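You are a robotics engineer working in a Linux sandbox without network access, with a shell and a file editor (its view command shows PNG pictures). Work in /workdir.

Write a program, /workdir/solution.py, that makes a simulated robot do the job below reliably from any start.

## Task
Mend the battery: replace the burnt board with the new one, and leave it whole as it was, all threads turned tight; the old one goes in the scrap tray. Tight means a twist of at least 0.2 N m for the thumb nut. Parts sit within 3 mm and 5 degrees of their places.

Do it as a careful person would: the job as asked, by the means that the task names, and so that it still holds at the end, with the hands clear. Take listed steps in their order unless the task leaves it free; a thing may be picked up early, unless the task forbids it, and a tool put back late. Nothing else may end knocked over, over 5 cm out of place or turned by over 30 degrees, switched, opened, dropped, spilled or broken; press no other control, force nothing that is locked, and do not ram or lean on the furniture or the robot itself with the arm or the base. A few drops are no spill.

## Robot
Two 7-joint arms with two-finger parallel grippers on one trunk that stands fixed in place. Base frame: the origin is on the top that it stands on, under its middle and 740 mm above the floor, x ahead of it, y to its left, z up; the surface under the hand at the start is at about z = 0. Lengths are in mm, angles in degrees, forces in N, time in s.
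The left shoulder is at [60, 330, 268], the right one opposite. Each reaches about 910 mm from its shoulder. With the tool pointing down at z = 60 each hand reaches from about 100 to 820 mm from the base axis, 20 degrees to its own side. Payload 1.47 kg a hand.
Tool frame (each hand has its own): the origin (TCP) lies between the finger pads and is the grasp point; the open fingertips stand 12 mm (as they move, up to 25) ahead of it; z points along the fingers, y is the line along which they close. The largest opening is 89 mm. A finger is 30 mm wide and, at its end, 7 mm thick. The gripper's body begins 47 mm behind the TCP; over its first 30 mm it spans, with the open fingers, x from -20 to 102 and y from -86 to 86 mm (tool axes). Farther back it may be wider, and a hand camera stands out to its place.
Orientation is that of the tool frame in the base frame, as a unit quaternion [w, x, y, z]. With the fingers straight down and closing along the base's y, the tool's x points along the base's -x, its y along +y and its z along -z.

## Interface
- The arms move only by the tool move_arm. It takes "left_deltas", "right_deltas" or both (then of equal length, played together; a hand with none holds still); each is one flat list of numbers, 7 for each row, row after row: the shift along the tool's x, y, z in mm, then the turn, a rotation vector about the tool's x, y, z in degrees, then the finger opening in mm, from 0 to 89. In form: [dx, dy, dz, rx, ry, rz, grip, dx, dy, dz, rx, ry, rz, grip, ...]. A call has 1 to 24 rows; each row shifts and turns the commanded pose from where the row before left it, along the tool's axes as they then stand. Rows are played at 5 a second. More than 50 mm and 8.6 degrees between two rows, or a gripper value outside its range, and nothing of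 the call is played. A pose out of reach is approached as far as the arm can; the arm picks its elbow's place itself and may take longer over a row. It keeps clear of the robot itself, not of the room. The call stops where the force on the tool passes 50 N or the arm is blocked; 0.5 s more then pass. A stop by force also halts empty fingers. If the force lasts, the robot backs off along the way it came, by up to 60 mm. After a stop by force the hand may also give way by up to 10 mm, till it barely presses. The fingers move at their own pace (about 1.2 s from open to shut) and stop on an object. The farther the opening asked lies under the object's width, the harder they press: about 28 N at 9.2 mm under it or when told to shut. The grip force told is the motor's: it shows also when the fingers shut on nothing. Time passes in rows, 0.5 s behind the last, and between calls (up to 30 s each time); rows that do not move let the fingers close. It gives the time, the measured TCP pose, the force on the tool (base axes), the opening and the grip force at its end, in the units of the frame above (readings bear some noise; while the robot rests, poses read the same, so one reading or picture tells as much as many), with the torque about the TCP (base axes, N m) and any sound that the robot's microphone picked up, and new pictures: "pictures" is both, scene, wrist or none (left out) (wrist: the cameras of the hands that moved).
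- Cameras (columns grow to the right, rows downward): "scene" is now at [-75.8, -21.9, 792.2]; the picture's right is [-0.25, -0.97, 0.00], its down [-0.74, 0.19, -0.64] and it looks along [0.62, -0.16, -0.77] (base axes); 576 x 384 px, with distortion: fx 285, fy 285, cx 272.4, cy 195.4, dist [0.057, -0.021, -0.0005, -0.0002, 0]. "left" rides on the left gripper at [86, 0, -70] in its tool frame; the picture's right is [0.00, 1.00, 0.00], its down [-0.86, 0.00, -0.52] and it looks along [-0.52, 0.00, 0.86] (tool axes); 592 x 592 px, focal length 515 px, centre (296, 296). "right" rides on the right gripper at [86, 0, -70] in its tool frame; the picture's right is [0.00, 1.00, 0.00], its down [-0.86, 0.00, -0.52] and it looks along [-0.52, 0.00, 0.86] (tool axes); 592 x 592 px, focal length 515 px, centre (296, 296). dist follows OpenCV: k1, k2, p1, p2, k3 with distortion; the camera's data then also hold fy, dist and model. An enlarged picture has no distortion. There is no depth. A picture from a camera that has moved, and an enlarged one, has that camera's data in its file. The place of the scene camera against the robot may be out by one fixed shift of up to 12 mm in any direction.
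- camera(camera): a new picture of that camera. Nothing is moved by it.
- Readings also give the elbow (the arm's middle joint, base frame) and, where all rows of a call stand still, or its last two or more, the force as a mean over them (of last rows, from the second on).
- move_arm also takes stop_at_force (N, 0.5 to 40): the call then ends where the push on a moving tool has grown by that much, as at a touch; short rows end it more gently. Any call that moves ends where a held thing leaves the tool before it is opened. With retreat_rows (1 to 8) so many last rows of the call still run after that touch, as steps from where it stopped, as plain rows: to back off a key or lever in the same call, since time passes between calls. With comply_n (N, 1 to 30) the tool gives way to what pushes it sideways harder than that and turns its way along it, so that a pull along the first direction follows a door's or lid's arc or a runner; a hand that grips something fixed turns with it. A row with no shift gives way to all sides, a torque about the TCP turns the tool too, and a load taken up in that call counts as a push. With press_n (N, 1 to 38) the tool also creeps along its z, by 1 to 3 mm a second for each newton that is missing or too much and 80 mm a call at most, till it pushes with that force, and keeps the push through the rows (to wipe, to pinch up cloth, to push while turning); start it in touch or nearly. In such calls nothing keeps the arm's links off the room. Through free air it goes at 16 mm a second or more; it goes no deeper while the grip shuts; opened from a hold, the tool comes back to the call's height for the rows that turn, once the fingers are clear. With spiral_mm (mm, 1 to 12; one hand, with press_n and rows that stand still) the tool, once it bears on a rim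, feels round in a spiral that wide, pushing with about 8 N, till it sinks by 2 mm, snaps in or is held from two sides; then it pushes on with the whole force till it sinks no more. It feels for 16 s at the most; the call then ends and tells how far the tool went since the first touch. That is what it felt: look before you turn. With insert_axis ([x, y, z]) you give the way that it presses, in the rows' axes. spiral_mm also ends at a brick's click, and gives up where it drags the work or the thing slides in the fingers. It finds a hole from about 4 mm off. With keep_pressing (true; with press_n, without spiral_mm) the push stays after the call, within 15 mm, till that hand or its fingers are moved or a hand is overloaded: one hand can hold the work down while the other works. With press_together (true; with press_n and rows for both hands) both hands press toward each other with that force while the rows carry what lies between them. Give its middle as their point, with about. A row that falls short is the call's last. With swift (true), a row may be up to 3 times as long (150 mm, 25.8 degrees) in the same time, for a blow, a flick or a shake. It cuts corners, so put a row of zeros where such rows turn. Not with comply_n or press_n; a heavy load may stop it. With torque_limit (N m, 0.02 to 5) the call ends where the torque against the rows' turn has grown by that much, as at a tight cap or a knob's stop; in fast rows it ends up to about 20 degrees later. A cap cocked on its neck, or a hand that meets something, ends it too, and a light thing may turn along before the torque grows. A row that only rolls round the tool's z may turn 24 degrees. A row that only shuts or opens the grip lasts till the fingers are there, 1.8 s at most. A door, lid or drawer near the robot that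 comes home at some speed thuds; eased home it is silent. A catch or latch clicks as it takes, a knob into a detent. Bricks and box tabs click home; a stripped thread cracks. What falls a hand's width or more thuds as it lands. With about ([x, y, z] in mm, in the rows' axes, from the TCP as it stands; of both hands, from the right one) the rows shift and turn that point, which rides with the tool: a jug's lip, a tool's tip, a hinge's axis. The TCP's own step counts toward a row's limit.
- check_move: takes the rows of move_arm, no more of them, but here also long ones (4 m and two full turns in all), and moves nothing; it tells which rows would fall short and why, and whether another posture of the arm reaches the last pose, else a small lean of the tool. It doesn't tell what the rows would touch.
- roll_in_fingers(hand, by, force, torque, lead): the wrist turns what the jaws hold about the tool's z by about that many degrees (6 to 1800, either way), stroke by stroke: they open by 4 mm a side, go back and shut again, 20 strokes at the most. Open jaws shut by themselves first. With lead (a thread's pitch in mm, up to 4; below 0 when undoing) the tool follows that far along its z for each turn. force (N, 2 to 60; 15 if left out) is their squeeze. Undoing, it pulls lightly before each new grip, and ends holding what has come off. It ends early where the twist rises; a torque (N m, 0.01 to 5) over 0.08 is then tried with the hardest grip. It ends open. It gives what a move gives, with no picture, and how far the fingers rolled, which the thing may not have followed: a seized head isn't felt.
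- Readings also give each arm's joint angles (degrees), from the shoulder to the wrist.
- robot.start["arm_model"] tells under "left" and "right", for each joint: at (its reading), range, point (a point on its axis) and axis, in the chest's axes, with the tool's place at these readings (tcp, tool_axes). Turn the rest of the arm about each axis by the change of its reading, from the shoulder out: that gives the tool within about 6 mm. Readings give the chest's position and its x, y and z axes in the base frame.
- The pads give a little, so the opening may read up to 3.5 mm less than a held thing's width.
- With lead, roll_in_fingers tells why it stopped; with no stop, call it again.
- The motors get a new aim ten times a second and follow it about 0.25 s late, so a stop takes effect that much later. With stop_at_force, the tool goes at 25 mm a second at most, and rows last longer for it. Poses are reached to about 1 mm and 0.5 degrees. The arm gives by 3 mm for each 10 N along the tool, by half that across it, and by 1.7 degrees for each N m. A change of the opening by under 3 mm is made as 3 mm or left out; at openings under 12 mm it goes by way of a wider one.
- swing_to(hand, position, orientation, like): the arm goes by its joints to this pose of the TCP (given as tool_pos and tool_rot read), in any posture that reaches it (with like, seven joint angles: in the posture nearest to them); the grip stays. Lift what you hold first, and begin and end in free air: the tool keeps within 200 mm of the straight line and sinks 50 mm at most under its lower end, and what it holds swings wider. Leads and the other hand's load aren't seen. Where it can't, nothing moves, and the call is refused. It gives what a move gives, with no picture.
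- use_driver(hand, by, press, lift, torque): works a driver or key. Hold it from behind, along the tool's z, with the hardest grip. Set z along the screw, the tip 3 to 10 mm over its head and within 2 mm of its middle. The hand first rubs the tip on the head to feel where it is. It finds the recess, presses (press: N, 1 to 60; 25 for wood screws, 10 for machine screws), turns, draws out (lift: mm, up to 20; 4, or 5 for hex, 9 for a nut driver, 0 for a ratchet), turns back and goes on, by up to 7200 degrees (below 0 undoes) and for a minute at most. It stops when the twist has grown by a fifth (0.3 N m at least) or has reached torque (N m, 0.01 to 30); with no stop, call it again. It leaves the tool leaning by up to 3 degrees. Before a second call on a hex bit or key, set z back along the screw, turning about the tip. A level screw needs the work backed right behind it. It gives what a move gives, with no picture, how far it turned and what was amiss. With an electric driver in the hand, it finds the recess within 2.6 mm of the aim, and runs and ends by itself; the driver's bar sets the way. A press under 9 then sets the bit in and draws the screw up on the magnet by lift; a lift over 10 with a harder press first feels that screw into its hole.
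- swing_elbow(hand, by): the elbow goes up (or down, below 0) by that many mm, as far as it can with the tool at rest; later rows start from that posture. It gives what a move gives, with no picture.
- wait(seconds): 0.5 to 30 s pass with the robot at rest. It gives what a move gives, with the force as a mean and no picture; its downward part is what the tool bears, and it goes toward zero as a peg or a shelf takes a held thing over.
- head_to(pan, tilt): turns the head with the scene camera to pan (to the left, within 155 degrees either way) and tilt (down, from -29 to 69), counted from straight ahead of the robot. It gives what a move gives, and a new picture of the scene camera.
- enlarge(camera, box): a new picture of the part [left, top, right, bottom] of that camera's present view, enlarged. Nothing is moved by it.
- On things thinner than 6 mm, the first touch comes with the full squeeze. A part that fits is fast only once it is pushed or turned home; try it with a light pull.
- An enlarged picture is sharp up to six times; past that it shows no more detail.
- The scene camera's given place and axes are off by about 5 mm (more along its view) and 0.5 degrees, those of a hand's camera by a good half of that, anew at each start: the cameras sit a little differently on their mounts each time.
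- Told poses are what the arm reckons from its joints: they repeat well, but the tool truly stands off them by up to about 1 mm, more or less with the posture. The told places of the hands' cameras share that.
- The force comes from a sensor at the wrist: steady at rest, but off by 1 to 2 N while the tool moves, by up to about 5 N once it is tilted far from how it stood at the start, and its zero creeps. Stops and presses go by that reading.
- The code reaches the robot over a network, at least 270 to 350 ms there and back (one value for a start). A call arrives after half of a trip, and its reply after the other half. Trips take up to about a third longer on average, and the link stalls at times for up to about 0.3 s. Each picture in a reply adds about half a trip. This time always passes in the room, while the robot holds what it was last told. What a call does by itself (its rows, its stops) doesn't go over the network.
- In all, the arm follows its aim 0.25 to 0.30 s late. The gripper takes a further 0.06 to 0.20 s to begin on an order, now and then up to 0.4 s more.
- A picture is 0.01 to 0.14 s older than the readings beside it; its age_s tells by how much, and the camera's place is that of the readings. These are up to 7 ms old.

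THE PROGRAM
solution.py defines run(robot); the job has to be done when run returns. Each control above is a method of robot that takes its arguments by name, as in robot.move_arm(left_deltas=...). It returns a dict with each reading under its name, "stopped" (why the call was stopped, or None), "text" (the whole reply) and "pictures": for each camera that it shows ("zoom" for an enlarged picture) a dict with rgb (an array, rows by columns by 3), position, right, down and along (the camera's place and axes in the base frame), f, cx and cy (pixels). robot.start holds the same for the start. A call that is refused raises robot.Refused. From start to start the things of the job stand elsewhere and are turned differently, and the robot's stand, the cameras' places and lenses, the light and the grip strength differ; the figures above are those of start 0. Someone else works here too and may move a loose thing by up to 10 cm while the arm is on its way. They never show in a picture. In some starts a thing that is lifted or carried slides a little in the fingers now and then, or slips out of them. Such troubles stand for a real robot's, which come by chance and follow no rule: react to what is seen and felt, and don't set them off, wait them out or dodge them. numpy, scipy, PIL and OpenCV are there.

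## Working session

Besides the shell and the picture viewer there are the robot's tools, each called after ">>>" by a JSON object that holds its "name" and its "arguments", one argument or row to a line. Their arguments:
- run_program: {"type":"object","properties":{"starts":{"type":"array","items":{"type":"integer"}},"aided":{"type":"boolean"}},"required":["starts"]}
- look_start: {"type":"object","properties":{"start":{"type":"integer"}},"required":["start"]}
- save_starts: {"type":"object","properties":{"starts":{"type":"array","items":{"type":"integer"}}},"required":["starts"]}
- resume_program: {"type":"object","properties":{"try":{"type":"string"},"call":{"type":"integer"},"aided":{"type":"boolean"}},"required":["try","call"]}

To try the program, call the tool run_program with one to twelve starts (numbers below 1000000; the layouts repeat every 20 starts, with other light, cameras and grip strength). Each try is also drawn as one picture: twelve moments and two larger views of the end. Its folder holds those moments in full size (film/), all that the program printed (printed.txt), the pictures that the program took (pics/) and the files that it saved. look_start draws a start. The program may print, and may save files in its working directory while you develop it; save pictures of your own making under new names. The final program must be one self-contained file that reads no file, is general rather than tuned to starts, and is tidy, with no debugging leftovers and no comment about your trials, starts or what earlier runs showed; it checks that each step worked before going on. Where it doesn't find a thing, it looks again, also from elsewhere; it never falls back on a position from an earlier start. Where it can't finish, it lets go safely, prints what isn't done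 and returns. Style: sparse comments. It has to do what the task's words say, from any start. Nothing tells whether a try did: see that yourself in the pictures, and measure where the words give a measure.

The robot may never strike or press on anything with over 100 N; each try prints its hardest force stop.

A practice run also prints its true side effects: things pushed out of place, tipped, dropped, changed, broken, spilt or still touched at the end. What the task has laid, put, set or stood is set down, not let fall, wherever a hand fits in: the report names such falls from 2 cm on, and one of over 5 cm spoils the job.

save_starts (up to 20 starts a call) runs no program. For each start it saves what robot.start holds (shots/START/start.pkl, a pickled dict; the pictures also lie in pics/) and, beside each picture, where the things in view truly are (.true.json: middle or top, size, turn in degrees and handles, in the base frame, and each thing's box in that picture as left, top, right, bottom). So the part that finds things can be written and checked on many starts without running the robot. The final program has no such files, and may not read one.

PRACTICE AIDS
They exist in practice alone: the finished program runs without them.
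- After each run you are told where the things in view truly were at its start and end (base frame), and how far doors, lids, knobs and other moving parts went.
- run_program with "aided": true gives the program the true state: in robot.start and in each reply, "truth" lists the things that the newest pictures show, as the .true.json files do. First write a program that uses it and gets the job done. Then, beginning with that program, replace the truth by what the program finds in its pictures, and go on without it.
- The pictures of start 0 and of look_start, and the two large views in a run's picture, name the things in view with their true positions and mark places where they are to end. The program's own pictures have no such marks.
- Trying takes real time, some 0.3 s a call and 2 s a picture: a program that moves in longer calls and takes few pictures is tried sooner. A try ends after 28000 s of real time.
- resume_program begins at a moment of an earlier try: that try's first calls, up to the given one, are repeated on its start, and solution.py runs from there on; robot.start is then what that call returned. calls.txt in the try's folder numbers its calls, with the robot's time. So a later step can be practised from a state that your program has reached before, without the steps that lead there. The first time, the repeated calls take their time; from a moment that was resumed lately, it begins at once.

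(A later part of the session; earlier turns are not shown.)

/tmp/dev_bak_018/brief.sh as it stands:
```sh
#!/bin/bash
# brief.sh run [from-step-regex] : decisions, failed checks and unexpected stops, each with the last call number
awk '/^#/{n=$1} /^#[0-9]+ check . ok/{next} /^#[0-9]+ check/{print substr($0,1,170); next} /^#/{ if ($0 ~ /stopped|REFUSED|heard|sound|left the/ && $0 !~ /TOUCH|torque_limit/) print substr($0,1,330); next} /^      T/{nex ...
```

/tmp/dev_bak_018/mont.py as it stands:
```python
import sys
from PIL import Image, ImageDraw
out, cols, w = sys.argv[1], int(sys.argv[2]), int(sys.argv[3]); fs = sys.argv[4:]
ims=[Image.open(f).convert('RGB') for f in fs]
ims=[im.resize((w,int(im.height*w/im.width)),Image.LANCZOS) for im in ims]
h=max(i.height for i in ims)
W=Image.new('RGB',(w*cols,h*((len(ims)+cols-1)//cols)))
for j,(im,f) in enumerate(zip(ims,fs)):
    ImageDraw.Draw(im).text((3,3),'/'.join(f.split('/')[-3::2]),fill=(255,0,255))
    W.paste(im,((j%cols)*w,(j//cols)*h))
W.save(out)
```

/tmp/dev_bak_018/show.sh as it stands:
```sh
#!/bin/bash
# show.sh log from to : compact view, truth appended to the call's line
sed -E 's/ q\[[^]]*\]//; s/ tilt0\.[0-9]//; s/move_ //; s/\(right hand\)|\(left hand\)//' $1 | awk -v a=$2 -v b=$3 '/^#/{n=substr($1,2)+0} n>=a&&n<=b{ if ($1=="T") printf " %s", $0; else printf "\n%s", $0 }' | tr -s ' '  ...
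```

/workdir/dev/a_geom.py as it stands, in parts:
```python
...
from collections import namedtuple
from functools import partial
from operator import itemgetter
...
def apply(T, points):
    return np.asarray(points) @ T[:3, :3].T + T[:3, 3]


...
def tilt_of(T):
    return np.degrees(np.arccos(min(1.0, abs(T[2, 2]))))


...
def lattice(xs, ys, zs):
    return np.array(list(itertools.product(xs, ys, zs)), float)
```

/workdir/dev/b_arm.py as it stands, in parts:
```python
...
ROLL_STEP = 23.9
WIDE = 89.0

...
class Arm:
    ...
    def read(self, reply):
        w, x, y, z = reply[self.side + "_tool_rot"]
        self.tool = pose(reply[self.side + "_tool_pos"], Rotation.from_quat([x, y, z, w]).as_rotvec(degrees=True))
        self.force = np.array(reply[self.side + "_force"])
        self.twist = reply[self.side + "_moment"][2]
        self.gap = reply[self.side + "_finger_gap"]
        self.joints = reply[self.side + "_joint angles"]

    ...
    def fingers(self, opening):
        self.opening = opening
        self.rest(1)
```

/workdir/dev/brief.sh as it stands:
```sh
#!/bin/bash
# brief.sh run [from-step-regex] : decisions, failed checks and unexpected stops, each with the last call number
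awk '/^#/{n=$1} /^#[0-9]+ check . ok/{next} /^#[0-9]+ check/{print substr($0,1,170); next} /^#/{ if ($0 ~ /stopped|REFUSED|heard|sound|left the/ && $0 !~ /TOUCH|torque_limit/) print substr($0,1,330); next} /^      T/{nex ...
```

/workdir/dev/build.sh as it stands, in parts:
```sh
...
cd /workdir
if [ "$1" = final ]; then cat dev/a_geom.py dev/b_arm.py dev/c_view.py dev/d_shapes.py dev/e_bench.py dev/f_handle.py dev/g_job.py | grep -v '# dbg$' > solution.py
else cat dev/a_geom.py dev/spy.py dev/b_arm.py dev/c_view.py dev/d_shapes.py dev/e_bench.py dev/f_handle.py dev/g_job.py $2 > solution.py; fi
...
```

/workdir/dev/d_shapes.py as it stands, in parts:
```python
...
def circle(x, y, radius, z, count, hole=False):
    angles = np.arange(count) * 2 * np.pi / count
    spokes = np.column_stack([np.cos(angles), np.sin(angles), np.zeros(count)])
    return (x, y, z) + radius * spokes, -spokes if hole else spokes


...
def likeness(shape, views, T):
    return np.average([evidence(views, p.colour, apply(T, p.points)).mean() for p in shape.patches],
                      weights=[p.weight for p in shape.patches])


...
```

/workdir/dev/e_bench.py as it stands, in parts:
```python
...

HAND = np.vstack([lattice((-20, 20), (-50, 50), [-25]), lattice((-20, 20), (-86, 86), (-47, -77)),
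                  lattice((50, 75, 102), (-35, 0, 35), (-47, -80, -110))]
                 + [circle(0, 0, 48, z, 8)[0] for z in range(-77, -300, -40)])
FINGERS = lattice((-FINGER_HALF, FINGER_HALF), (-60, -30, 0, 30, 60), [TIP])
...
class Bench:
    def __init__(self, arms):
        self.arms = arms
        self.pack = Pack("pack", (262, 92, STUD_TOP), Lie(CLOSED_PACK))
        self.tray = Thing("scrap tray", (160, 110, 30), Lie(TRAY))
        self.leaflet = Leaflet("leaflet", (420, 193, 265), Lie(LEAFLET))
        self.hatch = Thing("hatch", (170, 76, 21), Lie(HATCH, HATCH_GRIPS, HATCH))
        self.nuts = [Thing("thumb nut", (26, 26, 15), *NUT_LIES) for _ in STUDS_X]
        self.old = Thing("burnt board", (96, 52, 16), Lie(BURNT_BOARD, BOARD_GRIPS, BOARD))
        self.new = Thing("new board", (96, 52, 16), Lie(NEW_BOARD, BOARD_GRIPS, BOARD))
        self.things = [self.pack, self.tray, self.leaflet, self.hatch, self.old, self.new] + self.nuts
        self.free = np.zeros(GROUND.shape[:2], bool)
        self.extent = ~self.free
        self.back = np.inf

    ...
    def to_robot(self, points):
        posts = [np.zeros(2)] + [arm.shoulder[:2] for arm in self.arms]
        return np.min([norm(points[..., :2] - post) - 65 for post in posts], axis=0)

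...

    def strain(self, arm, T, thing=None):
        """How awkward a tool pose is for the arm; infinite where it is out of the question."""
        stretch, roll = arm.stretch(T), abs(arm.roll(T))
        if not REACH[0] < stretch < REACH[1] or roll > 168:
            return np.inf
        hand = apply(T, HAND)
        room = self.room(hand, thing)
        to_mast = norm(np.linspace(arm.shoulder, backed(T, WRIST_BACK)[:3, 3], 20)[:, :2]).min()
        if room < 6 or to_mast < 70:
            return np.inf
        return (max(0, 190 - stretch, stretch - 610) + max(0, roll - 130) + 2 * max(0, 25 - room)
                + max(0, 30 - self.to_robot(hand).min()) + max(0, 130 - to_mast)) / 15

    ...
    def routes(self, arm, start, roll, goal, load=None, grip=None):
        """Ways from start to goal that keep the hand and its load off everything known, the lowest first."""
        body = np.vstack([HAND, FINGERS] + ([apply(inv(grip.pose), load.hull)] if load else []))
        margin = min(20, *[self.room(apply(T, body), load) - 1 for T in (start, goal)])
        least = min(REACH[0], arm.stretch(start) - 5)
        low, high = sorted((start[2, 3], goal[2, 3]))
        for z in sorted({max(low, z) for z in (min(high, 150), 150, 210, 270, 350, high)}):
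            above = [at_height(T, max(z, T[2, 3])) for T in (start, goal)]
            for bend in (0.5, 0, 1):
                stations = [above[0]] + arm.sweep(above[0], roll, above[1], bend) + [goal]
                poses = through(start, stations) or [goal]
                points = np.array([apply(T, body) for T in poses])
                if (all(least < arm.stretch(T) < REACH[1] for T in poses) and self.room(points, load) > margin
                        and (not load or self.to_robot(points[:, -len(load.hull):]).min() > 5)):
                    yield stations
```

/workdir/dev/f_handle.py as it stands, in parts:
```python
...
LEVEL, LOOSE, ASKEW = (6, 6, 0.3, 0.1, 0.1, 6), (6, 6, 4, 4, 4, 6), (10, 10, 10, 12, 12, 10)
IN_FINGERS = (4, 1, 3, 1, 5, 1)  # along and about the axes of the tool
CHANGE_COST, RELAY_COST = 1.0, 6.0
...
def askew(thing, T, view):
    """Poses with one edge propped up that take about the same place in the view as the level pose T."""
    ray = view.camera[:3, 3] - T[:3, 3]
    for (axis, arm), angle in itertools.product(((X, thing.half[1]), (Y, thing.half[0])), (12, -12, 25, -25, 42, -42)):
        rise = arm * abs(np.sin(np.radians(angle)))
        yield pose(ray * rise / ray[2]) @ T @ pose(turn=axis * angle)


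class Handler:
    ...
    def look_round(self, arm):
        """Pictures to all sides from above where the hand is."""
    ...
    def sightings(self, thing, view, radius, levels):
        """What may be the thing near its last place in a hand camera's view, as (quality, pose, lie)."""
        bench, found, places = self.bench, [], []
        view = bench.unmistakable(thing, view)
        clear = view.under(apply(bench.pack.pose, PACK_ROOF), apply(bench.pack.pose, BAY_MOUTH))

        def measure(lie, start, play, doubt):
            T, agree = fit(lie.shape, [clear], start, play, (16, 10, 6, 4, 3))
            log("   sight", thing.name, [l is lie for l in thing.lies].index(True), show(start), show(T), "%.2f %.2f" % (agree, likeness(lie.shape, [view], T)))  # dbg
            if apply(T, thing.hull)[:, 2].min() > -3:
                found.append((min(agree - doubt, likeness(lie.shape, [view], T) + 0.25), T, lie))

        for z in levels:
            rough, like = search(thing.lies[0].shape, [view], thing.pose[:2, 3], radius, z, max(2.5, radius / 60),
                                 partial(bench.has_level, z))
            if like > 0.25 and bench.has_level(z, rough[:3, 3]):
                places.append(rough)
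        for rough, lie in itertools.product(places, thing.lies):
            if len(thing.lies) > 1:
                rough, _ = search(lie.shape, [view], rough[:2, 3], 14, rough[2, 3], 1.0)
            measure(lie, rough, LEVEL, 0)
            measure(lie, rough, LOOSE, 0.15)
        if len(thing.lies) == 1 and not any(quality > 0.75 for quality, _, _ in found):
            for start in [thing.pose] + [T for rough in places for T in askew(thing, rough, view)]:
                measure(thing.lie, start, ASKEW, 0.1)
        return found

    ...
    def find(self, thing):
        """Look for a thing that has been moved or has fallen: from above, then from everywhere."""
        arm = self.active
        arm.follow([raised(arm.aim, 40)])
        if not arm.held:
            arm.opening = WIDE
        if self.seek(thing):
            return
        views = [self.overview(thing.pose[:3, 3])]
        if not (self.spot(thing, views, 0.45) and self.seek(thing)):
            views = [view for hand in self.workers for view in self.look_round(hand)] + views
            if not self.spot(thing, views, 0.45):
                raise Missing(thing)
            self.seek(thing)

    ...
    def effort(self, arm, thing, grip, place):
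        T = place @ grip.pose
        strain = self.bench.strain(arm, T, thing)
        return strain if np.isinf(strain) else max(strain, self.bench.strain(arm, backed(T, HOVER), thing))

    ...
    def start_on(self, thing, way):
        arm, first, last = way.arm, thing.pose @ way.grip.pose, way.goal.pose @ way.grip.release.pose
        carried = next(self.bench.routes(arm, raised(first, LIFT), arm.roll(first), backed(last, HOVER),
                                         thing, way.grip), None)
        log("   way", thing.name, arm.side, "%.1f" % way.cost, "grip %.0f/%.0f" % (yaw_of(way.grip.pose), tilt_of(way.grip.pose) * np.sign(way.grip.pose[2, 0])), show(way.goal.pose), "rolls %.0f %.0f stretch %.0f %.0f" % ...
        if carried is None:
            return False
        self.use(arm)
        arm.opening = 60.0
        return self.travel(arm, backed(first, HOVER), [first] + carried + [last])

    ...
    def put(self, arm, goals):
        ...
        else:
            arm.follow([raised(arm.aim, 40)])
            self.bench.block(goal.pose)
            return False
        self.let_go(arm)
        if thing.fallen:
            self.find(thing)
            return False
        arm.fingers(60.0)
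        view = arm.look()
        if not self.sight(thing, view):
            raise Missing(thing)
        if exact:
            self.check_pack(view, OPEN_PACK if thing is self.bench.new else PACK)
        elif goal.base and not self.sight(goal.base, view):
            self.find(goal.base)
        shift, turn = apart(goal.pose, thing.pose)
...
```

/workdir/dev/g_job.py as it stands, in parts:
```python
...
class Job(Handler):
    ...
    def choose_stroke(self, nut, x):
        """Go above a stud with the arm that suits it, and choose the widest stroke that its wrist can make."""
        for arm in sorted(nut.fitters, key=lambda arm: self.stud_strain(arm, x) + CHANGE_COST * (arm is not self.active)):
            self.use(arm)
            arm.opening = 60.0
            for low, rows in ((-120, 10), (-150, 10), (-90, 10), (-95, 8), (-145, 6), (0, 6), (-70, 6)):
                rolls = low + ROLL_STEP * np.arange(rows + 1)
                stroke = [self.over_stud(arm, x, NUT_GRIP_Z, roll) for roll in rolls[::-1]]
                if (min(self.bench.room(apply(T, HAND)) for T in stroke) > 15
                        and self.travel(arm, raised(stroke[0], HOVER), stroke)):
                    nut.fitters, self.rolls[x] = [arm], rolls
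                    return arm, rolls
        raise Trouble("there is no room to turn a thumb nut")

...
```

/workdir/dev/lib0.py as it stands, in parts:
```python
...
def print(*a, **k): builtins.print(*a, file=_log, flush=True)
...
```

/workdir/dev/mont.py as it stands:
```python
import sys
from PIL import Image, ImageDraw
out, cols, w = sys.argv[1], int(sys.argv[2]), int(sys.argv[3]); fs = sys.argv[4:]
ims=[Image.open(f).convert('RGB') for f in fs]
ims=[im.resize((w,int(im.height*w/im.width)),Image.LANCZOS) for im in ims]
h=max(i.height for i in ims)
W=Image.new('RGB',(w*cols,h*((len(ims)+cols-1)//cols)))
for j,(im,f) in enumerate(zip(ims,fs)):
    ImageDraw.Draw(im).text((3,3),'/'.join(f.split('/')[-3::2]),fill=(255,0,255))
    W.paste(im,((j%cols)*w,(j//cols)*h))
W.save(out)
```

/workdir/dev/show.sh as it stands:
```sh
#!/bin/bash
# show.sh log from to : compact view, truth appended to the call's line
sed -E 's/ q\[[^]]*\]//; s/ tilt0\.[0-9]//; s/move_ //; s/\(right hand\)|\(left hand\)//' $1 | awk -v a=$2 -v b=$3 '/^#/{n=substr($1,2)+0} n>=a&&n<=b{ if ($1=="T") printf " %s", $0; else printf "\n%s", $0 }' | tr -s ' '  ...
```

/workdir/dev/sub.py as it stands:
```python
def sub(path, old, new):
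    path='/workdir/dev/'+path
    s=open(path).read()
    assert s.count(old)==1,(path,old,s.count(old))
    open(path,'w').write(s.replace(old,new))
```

```bash
cd /workdir; dev/brief.sh 020_start10 "== test" | cut -c1-250; echo; dev/brief.sh 020_start7 "== test" | cut -c1-250;  dev/show.sh runs/020_start7/log.txt 108 135 200 | grep -v sight
```

```text
#79 == test
#79 way hatch right 0.0 grip 0/0 (576.0 -25.2 80.0|4.0 0.0) rolls 30 27 stretch 518 531 z 180
#82 seen hatch 0.97 (570.9 -39.6 67.7|0.0 0.0) 0
#92 in hand hatch [-0.04 0.25 -0.13] [-0.07 -0.1 0. ] 0.94 1 (574.6 -25.5 149.9|3.9 0.2)
#92 pack (541.0 -39.2 0.0|-0.0 0.0) 0.00
#95 move_ R t272 n1 g28.0 p[575.1,-26.3,108.2] yaw3.8 tilt0.8 q[79,60,-73,88,58,76,-4] F[0.5,0.3,-1.2] Mz0.01 gap19.2/0 stopped in row 1 (right hand): the force on the tool passed its limit at 50 N (the readings are from after the stop); the commande
#96 == askew hatch
#100 seen hatch 0.85 (594.3 -27.9 75.7|168.8 4.9) 0
#100 == take off the hatch
#100 way hatch right 1.4 grip 0/0 (620.0 -240.0 0.0|30.0 0.0) rolls 42 -21 stretch 526 491 z 158
#103 seen hatch 0.82 (593.5 -28.0 75.4|168.8 5.2) 0
#114 in hand hatch [0.31 0.03 0.75] [-0.14 -0.18 0.04] 0.94 1 (621.3 -238.7 71.6|30.2 0.8)
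#118 put hatch [0. 0. 0.] height -0.35
#122 seen hatch 1.00 (620.6 -240.1 -0.1|30.1 0.0) 0
#122 == test
#122 way burnt board right 0.2 grip 0/0 (571.0 -27.2 68.0|-0.0 0.0) rolls 30 31 stretch 515 523 z 166
#125 seen burnt board 0.90 (571.3 -39.5 50.2|0.1 0.0) 0
#136 in hand burnt board [ 0.1 0.14 -0.53] [-0.36 -0.38 -0.04] 0.95 1 (570.6 -26.7 138.7|0.1 0.7)
#136 pack (541.0 -39.4 0.4|0.0 0.0) 0.65
#140 == askew burnt board
#144 seen burnt board 0.84 (571.5 -24.3 64.0|0.2 14.2) 0
#144 == put the burnt board in the scrap tray
#144 way burnt board right 7.2 grip 0/35 (860.0 -88.0 4.0|-4.3 0.0) rolls 41 31 stretch 382 639 z 150
#147 seen burnt board 0.76 (572.4 -25.0 69.6|0.2 0.1) 0
#147 way burnt board right 5.5 grip 0/35 (860.0 -88.0 4.0|-4.3 0.0) rolls 43 31 stretch 407 639 z 155
#150 seen burnt board 0.78 (571.6 -24.1 65.1|0.1 15.3) 0
#150 way burnt board right 7.3 grip 0/35 (860.0 -88.0 4.0|-4.3 0.0) rolls 41 31 stretch 378 639 z 151
#153 seen burnt board 0.80 (572.4 -25.4 69.7|0.4 0.1) 0
#153 way burnt board right 5.5 grip 0/35 (860.0 -88.0 4.0|-4.3 0.0) rolls 43 31 stretch 407 639 z 155
#156 seen burnt board 0.78 (571.5 -24.3 65.2|0.1 15.3) 0
#156 way burnt board right 7.2 grip 0/35 (860.0 -88.0 4.0|-4.3 0.0) rolls 41 31 stretch 378 639 z 151
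#159 seen burnt board 0.83 (571.3 -24.9 65.6|0.2 16.1) 0
#168 in hand burnt board [-0.09 0.13 -0.2 ] [-0.23 -0.07 -0.25] 0.81 1 (820.6 -83.5 63.8|-4.5 0.6)
#168 seen scrap tray 0.80 (872.9 -101.2 0.3|175.8 0.0) 0
#172 put burnt board [0. 0. 0.] height 1.09
#176 seen burnt board 0.93 (874.0 -100.6 4.8|-3.7 0.0) 0
#176 seen scrap tray 0.95 (873.0 -100.9 0.4|175.8 0.0) 0
#176 == test
#176 way new board right 1.4 grip 180/0 (587.0 -39.3 68.0|0.0 0.0) rolls 17 -151 stretch 290 531 z 152
#179 seen new board 0.91 (271.5 -39.9 0.2|-142.2 0.1) 0
#190 in hand new board [-0.63 -0.77 -0.09] [-0.37 -0.62 0.03] 0.82 1 (588.1 -39.4 135.5|0.0 0.8)
#190 pack (541.0 -39.1 0.3|0.0 0.0) 1.00
#194 == askew new board
#198 seen new board 0.77 (588.7 -39.7 62.2|-0.1 11.9) 0
#198 == fit the new board
#198 way new board right 0.2 grip 0/0 (571.0 -39.1 50.0|0.0 0.0) rolls 32 30 stretch 482 515 z 148
#202 seen new board 0.85 (589.3 -39.6 61.4|0.0 13.3) 0
#211 in hand new board [-1.22 0.08 -0.56] [-0.23 0.46 0.09] 0.95 1 (570.1 -38.7 119.4|-0.0 0.5)
#211 pack (541.1 -39.5 0.1|0.0 0.1) 1.00
#214 put new board [0. 0. 0.] height 0.53
#218 seen new board 0.97 (570.7 -39.3 50.2|-0.0 0.1) 0
#218 pack (541.2 -39.6 0.1|0.0 0.1) 1.00
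#218 == fit the hatch
#218 way hatch right 0.0 grip 0/0 (571.2 -39.6 68.0|0.0 0.0) rolls -21 30 stretch 492 518 z 156
#221 seen hatch 1.00 (620.6 -240.0 -0.0|30.1 0.0) 0
#232 in hand hatch [-0.33 0.37 0.26] [-0.05 -0.04 0.02] 0.94 1 (571.4 -40.1 137.7|0.1 0.8)
#232 pack (541.2 -39.6 0.0|0.0 0.0) 0.00
#237 put hatch [0. 0. 0.] height 0.46
#241 seen hatch 0.96 (571.5 -39.5 67.8|0.1 0.0) 0
#241 pack (541.5 -39.4 0.1|0.0 0.1) 1.00
#241 == screw a thumb nut on tight
#241 way thumb nut right 0.0 grip -90/0 (501.5 -39.4 78.0|0.0 0.0) rolls 109 123 stretch 434 460 z 162
#244 seen thumb nut 0.86 (540.9 -161.2 0.1|-0.0 0.0) 0
#256 in hand thumb nut [-0.97 -0.53 0.51] [ 0.17 -0.69 0. ] 0.88 1 (502.5 -38.6 147.6|-116.6 0.5)
#256 pack (541.4 -39.6 -0.3|0.0 0.0) 0.70
#258 in hand thumb nut [ 0.23 -0.03 -0.1 ] [-0.15 -0.28 -0. ] 0.88 1 (501.5 -39.0 86.3|-116.6 0.8)
#263 nut [0. 0. 0.] height 78.12
#287 strokes 10 turns 6.638888888888888
#305 twists [0.07 0.13 0.28 0.21 0.19 0.18 0.13 0.04 0. 0.17 0.27 0.22 0.19 0.15]
#307 seated [ 0.21 0.03 -1.27] 0.94
#307 == screw a thumb nut on tight
#307 way thumb nut right 0.0 grip -90/0 (641.4 -39.6 78.0|0.0 0.0) rolls 113 117 stretch 358 580 z 156
#311 seen thumb nut 0.86 (459.6 -159.6 0.0|-0.0 0.0) 0
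#323 in hand thumb nut [ 0.28 -0.85 0.63] [ 0.5 -0.5 0. ] 0.75 6 (641.7 -39.5 148.6|-123.6 0.7)
#323 pack (541.7 -38.9 -0.0|0.0 0.0) 1.00
#325 in hand thumb nut [0.06 0.32 0.3 ] [ 0.06 -0.03 -0. ] 0.88 1 (640.9 -39.1 87.7|-123.7 0.3)
#329 nut [0. 0. 0.] height 79.34
#331 in hand thumb nut [-0.02 0.05 0.19] [-0.14 -0.47 -0. ] 0.85 1 (642.0 -39.3 87.9|-123.7 0.4)
#336 nut [0. 0. 0.] height 77.93
#360 strokes 10 turns 6.638888888888888
#378 twists [0.06 0.24 0.25 0.2 0.17 0.12 0.1 0.05 0.08 0.19 0.24 0.19 0.15 0.11]
#396 twists [0.2 0.24 0.2 0.07 0.12 0.04 0.04 0.15 0.24 0.21 0.16 0.18 0.11 0.09]
#398 seated [-0.12 0.01 0.15] 0.96
#398 == check the closed pack
#401 closed 0.90
#401 == undo
#430 undo [-0.03 0.02 -0.04 -0.13 -0.18 -0.24 -0.13 -0.07 -0.15 0.03 -0.09 -0.02 0.01 -0.01 0. -0.01 -0.02 -0.01 0. 0. -0.01 -0.02 -0.02 -0.01]
#461 undo [-0.05 0.02 0.01 -0.1 -0.19 -0.26 -0.26 -0.18 -0.16 -0.2 -0.14 -0.17 -0.12 -0.1 -0.06 -0.09 -0.04 -0.02 0.07 -0.08 -0.17 -0.25 -0.23 -0.2 ]

#116 == test
#116 way hatch left 0.0 grip 0/0 (274.7 -125.8 80.0|-86.1 0.0) rolls 24 21 stretch 424 437 z 180
#119 seen hatch 0.96 (260.6 -120.7 67.8|90.0 0.0) 0
#127 in hand hatch [-0.04 0.6 -0.13] [-0.05 0.04 0.24] 0.85 1 (275.6 -125.2 150.4|-85.9 0.2)
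#127 pack (260.7 -90.7 0.0|-90.1 0.0) 0.00
#131 == askew hatch
#135 seen hatch 0.83 (350.3 -108.2 9.7|93.5 14.6) 0
#135 == take off the hatch
#135 step()
#135 way = self.take(thing, final)
#135 way = self.approach(thing, goals)
#135 raise Trouble(f"no hand can bring the {thing.name} to its place")
#135 <run_path>.Trouble: no hand can bring the hatch to its place

#108 L t303 n24 g13.0 p[176.2,-143.5,116.2] yaw-107.2 F[0.1,0.2,-0.2] Mz-0.01 gap26.0/27 T (thumbn,[176,-143,96],-16,0)
#109 L t307 n13 g13.0 p[140.0,-119.6,97.3] yaw-180.0 F[0.1,0.4,0.2] Mz-0.01 gap26.0/28 T (thumbn,[140,-119,78],-88,0)
#110 L {'pictures': 'wrist'} t308 n1 g13.0 p[140.1,-119.8,97.3] yaw-180.0 F[-0.1,0.2,-0.1] Mz-0.01 gap26.0/28 
 in hand thumb nut [-0.53 0.57 -0.05] [-0.21 0.18 0. ] 0.99 1 (140.7 -120.5 70.3|-180.0 0.3)
#111 L t310 n3 g13.0 p[139.9,-119.0,39.0] yaw-179.9 F[0.3,0.3,-0.6] Mz-0.01 gap26.0/28 T (thumbn,[140,-119,19],-88,0)
#112 L {'stop_at_force': 4} t313 n10 g13.0 p[140.3,-119.6,27.3] yaw-179.9 F[0.4,0.0,0.5] Mz0.00 gap26.0/28 stopped in row 10 : TOUCH T (thumbn,[140,-119,8],-88,0)
 put thumb nut [0. 0. 0.] height 0.25
#113 L t314 n1 g36.0 p[140.2,-119.6,27.2] yaw-179.9 F[0.0,0.2,0.6] Mz0.00 gap35.6/0 
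#114 L t316 n3 g36.0 p[140.4,-118.9,97.4] yaw-179.9 F[0.0,0.0,-0.1] Mz-0.02 gap35.6/0 
#115 L t317 n1 g60.0 p[140.4,-118.9,97.2] yaw-179.9 F[0.1,0.0,0.4] Mz-0.01 gap59.6/0 
#116 L {'pictures': 'wrist'} t319 n1 g60.0 p[140.4,-118.9,97.2] yaw-179.9 F[0.1,0.1,0.1] Mz-0.01 gap59.6/0 
 seen thumb nut 0.90 (140.4 -120.0 0.0|0.0 0.0) 0
== test
 way hatch left 0.0 grip 0/0 (274.7 -125.8 80.0|-86.1 0.0) rolls 24 21 stretch 424 437 z 180
#117 check L ok
#118 L t324 n15 g60.0 p[261.2,-120.7,168.8] yaw-89.9 F[0.2,0.2,0.2] Mz-0.01 gap59.6/0 
#119 L {'pictures': 'wrist'} t325 n1 g60.0 p[261.0,-120.7,168.8] yaw-90.0 F[0.4,0.3,0.1] Mz-0.01 gap59.6/0 
 seen hatch 0.96 (260.6 -120.7 67.8|90.0 0.0) 0
#120 L t327 n2 g28.0 p[260.6,-120.6,134.2] yaw-90.0 F[0.3,0.4,0.4] Mz0.00 gap27.6/0 
#121 L {'stop_at_force': 8} t329 n9 g28.0 p[260.7,-120.4,98.2] yaw-90.0 F[0.1,0.7,0.4] Mz-0.01 gap27.6/0 
#122 L t331 n1 g0.0 p[260.8,-120.7,98.3] yaw-90.0 F[0.2,0.7,0.5] Mz-0.01 gap12.0/28 T (service,[261,-120,79],-90,0)
#123 L {'stop_at_force': 12} t333 n5 g0.0 p[261.0,-120.7,118.3] yaw-90.0 F[-0.2,0.4,-0.4] Mz-0.01 gap12.0/28 T (service,[261,-120,98],-90,0)
#124 L t334 n2 g0.0 p[260.6,-120.4,153.8] yaw-90.0 F[-0.1,0.3,-0.3] Mz-0.01 gap12.0/28 T (service,[260,-120,134],-90,0)
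#125 check L ok
#126 L t336 n2 g0.0 p[275.3,-125.3,181.2] yaw-86.0 F[0.2,0.5,-0.4] Mz0.00 gap12.0/28 T (service,[275,-125,161],-86,0)
#127 L {'pictures': 'wrist'} t337 n1 g0.0 p[275.1,-125.3,181.0] yaw-86.1 F[0.0,0.1,-0.1] Mz-0.01 gap12.0/28 
 in hand hatch [-0.04 0.6 -0.13] [-0.05 0.04 0.24] 0.85 1 (275.6 -125.2 150.4|-85.9 0.2)
 pack (260.7 -90.7 0.0|-90.1 0.0) 0.00
#128 L t339 n3 g0.0 p[274.4,-125.7,124.7] yaw-86.1 F[-0.1,0.0,-0.6] Mz-0.01 gap12.0/28 T (service,[274,-125,105],-86,0)
#129 L {'stop_at_force': 4} t343 n14 g0.0 p[274.4,-126.2,110.5] yaw-86.1 F[0.1,0.1,0.3] Mz-0.01 gap12.0/28 stopped in row 13 : TOUCH T (service,[274,-125,91],-86,0)
#130 L t344 n1 g28.0 p[274.3,-126.3,110.5] yaw-86.1 F[0.1,0.0,0.5] Mz-0.01 gap28.0/0 T (service,[269,-125,90],-83,4)
#131 L t346 n3 g28.0 p[274.6,-125.3,180.7] yaw-86.1 F[-0.1,0.5,-0.3] Mz-0.02 gap28.0/0 T (service,[286,-125,84],-83,15)
== askew hatch
#132 L t347 n2 g28.0 p[273.9,-125.8,220.6] yaw-86.1 F[0.2,0.4,0.3] Mz-0.01 gap28.0/0 T (service,[307,-125,78],-83,16)
#133 check L ok
#134 L t349 n2 g89.0 p[275.0,-125.7,240.1] yaw-86.1 F[0.2,0.5,0.2] Mz-0.01 gap88.8/0 T (service,[352,-108,21],-87,15)
#135 L {'pictures': 'wrist'} t350 n1 g89.0 p[275.0,-125.7,240.0] yaw-86.1 F[0.4,0.5,0.0] Mz-0.01 gap88.8/0 T (burntb,[260,-120,58],-90,0)
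 seen hatch 0.83 (350.3 -108.2 9.7|93.5 14.6) 0
== take off the hatch
Traceback (most recent call last):
 File "solution.py", line 1515, in run
 step()
 ~~~~^^
 File "solution.py", line 1221, in carry
 way = self.take(thing, final)
 File "solution.py", line 1116, in take
 way = self.approach(thing, goals)
 File "solution.py", line 1099, in approach
 raise Trouble(f"no hand can bring the {thing.name} to its place")
<run_path>.Trouble: no hand can bring the hatch to its place
```

```bash
cd /workdir
ls runs/020_start7/film; python3 -c "
from PIL import Image
print(Image.open('runs/020_start7/film/'+sorted(__import__('os').listdir('runs/020_start7/film'))[8]).size)"; python3 dev/mont.py tmp/m.png 2 900 $(ls runs/020_start7/film/*.png | sed -n '7p;9p;10p') runs/020_start7/pics/$(ls runs/020_start7/pics | grep png | tail -1)
```

```text
00_0s.png
01_19s.png
02_39s.png
03_57s.png
04_76s.png
05_98s.png
06_120s.png
07_164s.png
08_205s.png
09_246s.png
10_313s.png
11_356s.png
(640, 400)
```

View /workdir/tmp/m.png

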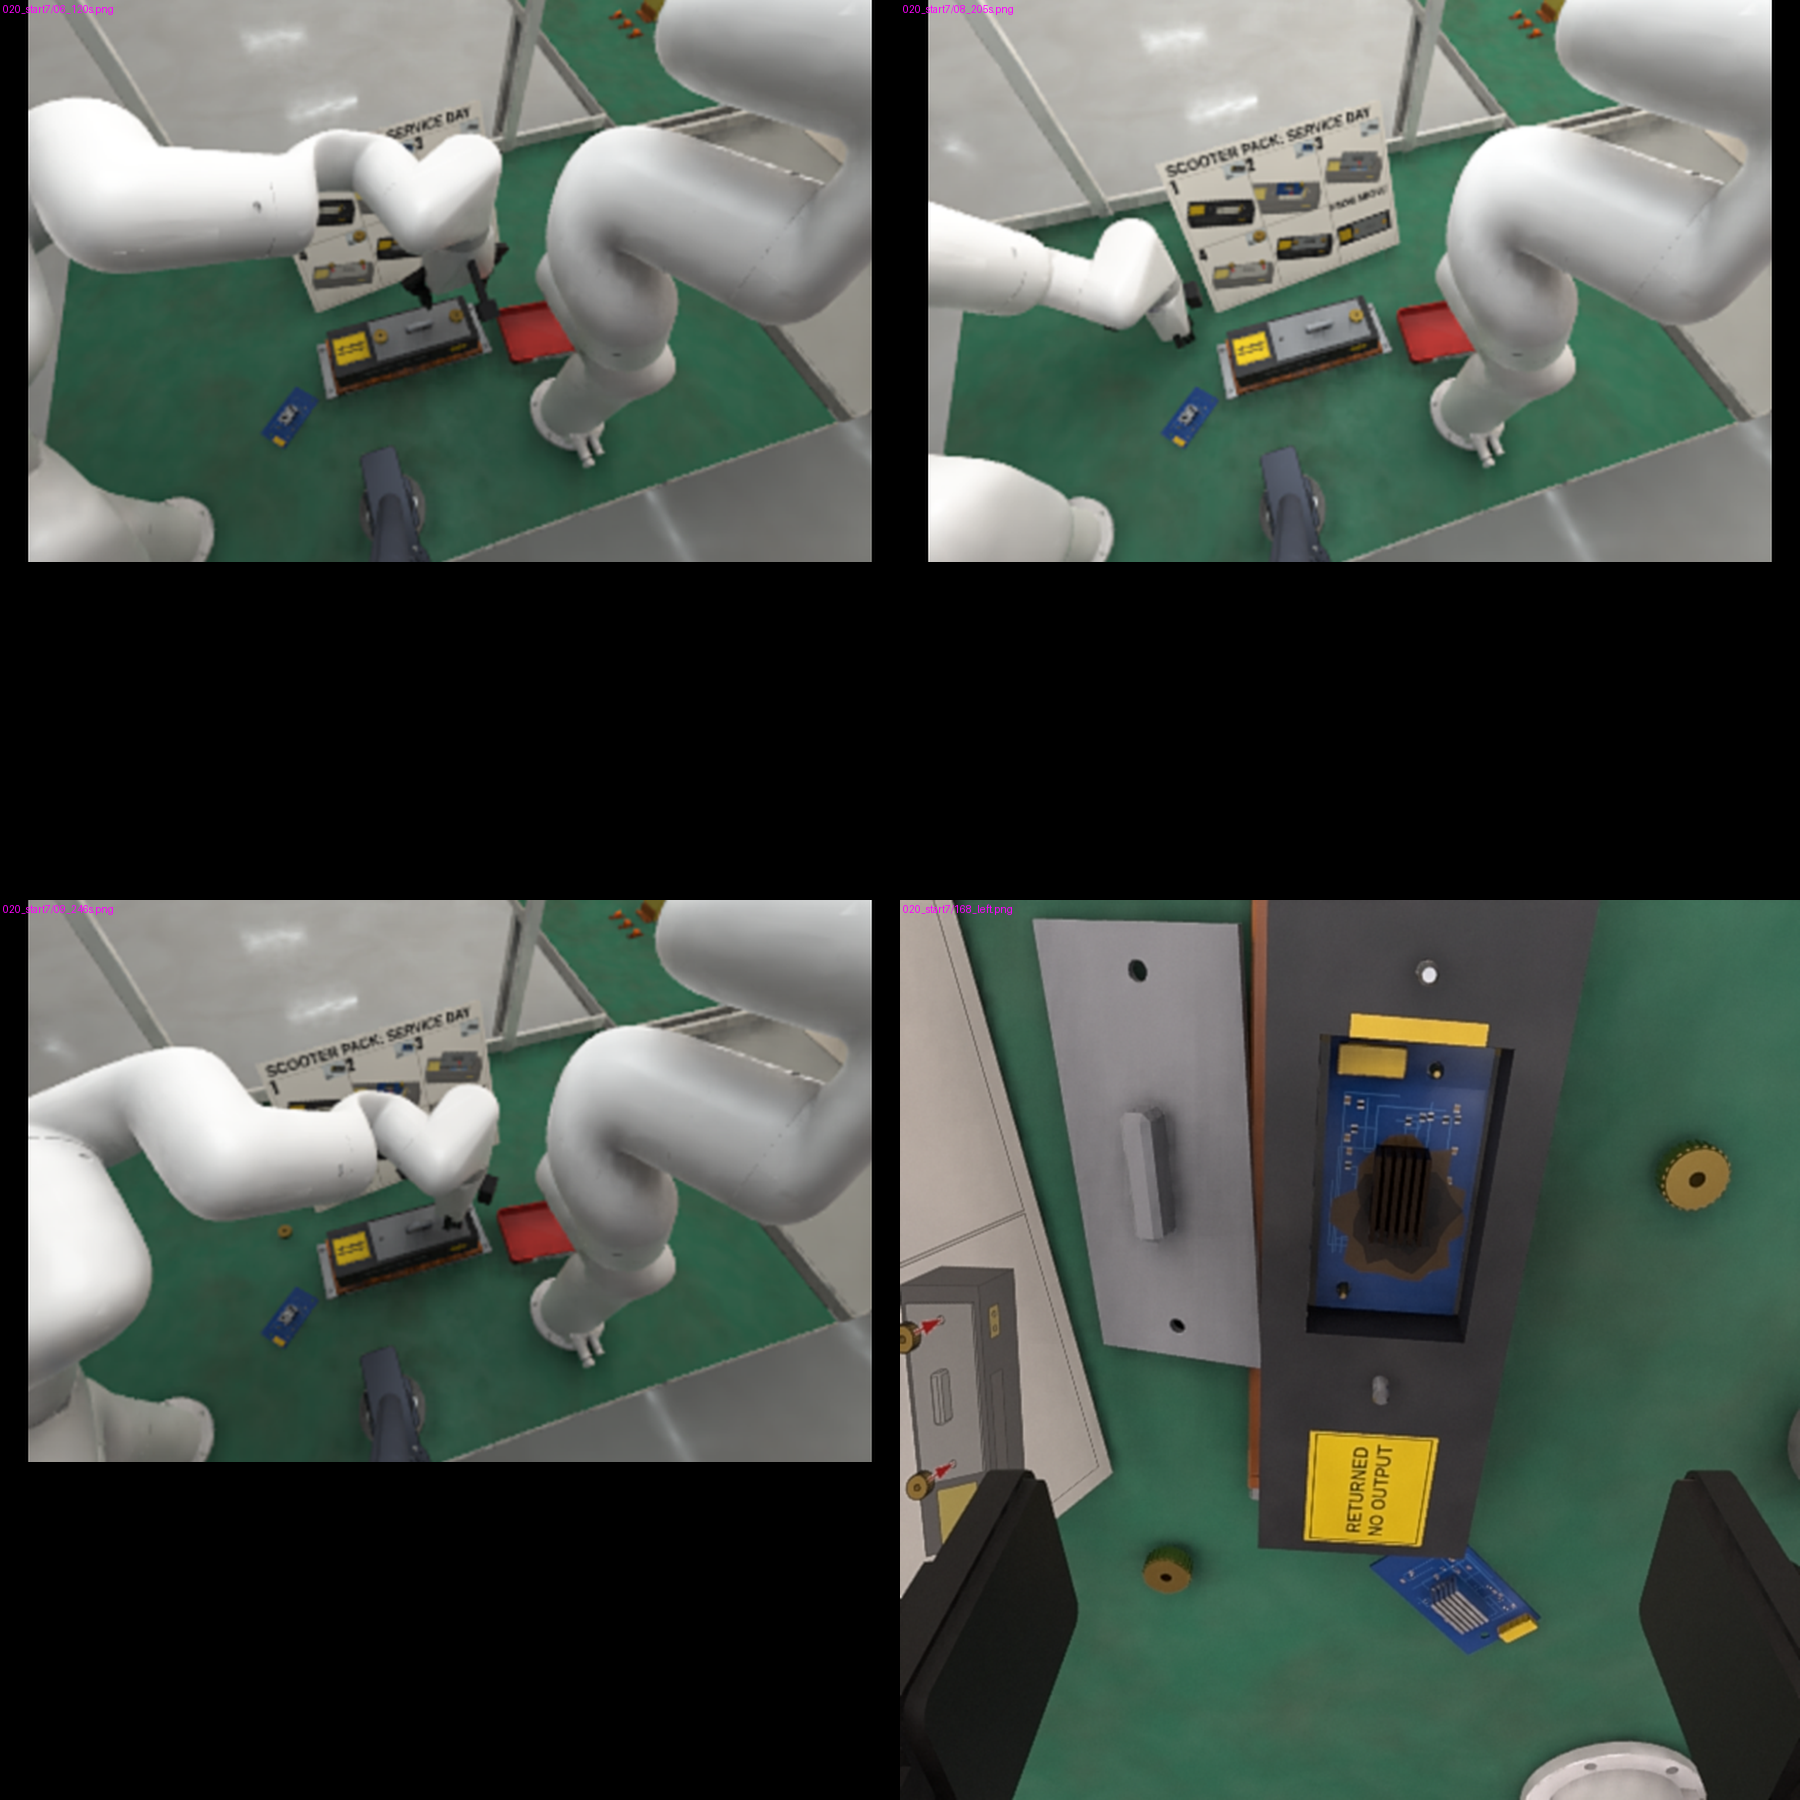

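```bash
cd /workdir/dev; python3 - <<'E'
from sub import sub
f='e_bench.py'
s=open(f).read()
a=s.index('HAND = np.vstack'); b=s.index('FINGERS = ')
s=s[:a]+'''
@cache
def hand(opening):
    """Points on the gripper's linkage, its camera and the wrist, in the tool's frame."""
    sides = np.array((-1, 1))
    return np.vstack([lattice((-20, 20), sides * (20 + opening / 2), [-25]),
                      lattice((-20, 20), sides * (53 + 0.37 * opening), (-47, -77)),
                      lattice((50, 75, 102), (-35, 0, 35), (-47, -80, -110))]
                     + [circle(0, 0, 48, z, 8)[0] for z in range(-77, -300, -40)])


'''+s[b:]
open(f,'w').write(s)
sub(f,'def strain(self, arm, T, thing=None):','def strain(self, arm, T, thing=None, opening=AJAR):')
sub(f,'''        hand = apply(T, HAND)
        room = self.room(hand, thing)''','''        body = apply(T, hand(opening))
        room = self.room(body, thing)''')
sub(f,'if room < 6 or','if room < 3 or')
sub(f,'self.to_robot(hand).min()','self.to_robot(body).min()')
sub(f,'np.vstack([HAND, FINGERS]','np.vstack([hand(WIDE), FINGERS]')
sub('a_geom.py','from functools import partial','from functools import cache, partial')
sub('b_arm.py','WIDE = 89.0','WIDE, AJAR = 89.0, 60.0')
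sub('g_job.py','apply(T, HAND)','apply(T, hand(AJAR))')
sub('g_job.py','arm.opening = 60.0','arm.opening = AJAR')
f='f_handle.py'
sub(f,'arm.opening = 60.0','arm.opening = AJAR')
sub(f,'arm.fingers(60.0)','arm.fingers(AJAR)')
sub(f,'strain = self.bench.strain(arm, T, thing)','strain = self.bench.strain(arm, T, thing, grip.opening)')
sub(f,'for hand in self.workers for view in self.look_round(hand)]','for worker in self.workers for view in self.look_round(worker)]')
sub(f,'found.append((min(agree - doubt, likeness(lie.shape, [view], T) + 0.25), T, lie))','found.append((agree - doubt - 1.5 * max(0, 0.55 - likeness(lie.shape, [view], T)), T, lie))')
sub(f,'''        if len(thing.lies) == 1 and not any(quality > 0.75 for quality, _, _ in found):
            for start in [thing.pose] + [T for rough in places for T in askew(thing, rough, view)]:
                measure(thing.lie, start, ASKEW, 0.1)
''','''        if thing in bench.plates:
            if tilt_of(thing.pose) > 4:
                measure(thing.lie, thing.pose, LOOSE, 0)
            if not any(quality > 0.84 for quality, _, _ in found):
                for start in [T for rough in places for T in askew(thing, rough, view)]:
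                    measure(thing.lie, start, ASKEW, 0.1)
''')
sub('e_bench.py','''        self.things = [self.pack, self.tray, self.leaflet, self.hatch, self.old, self.new] + self.nuts
''','''        self.plates = [self.hatch, self.old, self.new]
        self.things = [self.pack, self.tray, self.leaflet] + self.plates + self.nuts
''')
E
python3 --version; grep -n "HAND\b" *.py | grep -v "^p[0-9]\|lib0"; cd ..; dev/build.sh dev; cat dev/fake.py
```

```text
Python 3.13.15
1534 solution.py
"""offline planner check from truth + start pictures"""
import sys,pickle,os,time
os.chdir('/workdir/tmp'); exec(compile(open('/workdir/solution.py').read(),'/workdir/solution.py','exec'))
sys.path.insert(0,'/workdir/dev'); from table import truth
for i in map(int,sys.argv[1:]):
    class R:
        start=pickle.load(open(f'/workdir/shots/{i}/start.pkl','rb')); Refused=KeyError
    log=lambda *a: None
    j=Job(R); b=j.bench; th=truth(i); t0=time.time()
    th.setdefault('new board',dict(centre=(230,520),yaw=20)); th.setdefault('scrap tray',dict(centre=(250,-420),yaw=-90)); th.setdefault('leaflet',dict(centre=(730,205),yaw=0))
    for t,n in ((b.pack,'scooter pack'),(b.tray,'scrap tray'),(b.new,'new board'),(b.leaflet,'leaflet')): t.pose=flat(*th[n]['centre'][:2],0,th[n]['yaw'])
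    p=R.start['pictures']; b.map([View(p[a.side],a) for a in j.arms]+[View(p['scene'])]); j.lay_out_pack()
    loc=apply(inv(b.pack.pose),GROUND); b.free|=(b.to_things(GROUND)>10)&(b.to_robot(GROUND)>0)&(norm(loc)<330)&(loc[...,1]>-330)
    for t in b.things: t.fitters=j.arms
    st=np.array([[j.stud_strain(a,x) for x in STUDS_X] for a in j.arms]); j.active=j.arms[int(np.argmin(st.sum(1)))]
    print('S%d back %.0f'%(i,b.back),st.ravel(),j.active.side)
    def rep(thing,goals):
        n=0
        for ws in j.choices(thing,goals):
            for w in ws[:40]:
                a=w.arm; f=thing.pose@w.grip.pose; l=w.goal.pose@w.grip.pose; n+=1
                r=next(b.routes(a,raised(f,LIFT),a.roll(f),backed(l,HOVER),thing,w.grip),None)
                if r: break
            else: continue
            break
        else: print('    NO WAY',thing.name); return
        if thing in (b.old,b.new) or n>1 or w.cost>4: print('    ',thing.name,a.side,'%.1f'%w.cost,'grip %.0f/%.0f'%(yaw_of(w.grip.pose),tilt_of(w.grip.pose)*np.sign(w.grip.pose[2,0])),show(w.goal.pose),'roll %.0f %.0f stretch %.0f %.0f'%(a.roll(f),a.roll(l),a.stretch(f),a.stretch(l)),'z',int(r[1][2,3]),'n',n,'' if w.goals is goals else 'RELAY')
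        thing.pose=w.goal.pose; j.active=a
        if w.goals is not goals: rep(thing,goals)
    for t in b.nuts+[b.hatch]: rep(t,b.spots(t))
    print('     aside',*[(inv(b.pack.pose)@t.pose)[:2,3].round() for t in b.nuts+[b.hatch]])
    rep(b.old,j.scrap_goals()); rep(b.new,[Goal(0,b.pack,j.seat)]); rep(b.hatch,[Goal(0,b.pack,j.lid)])
```

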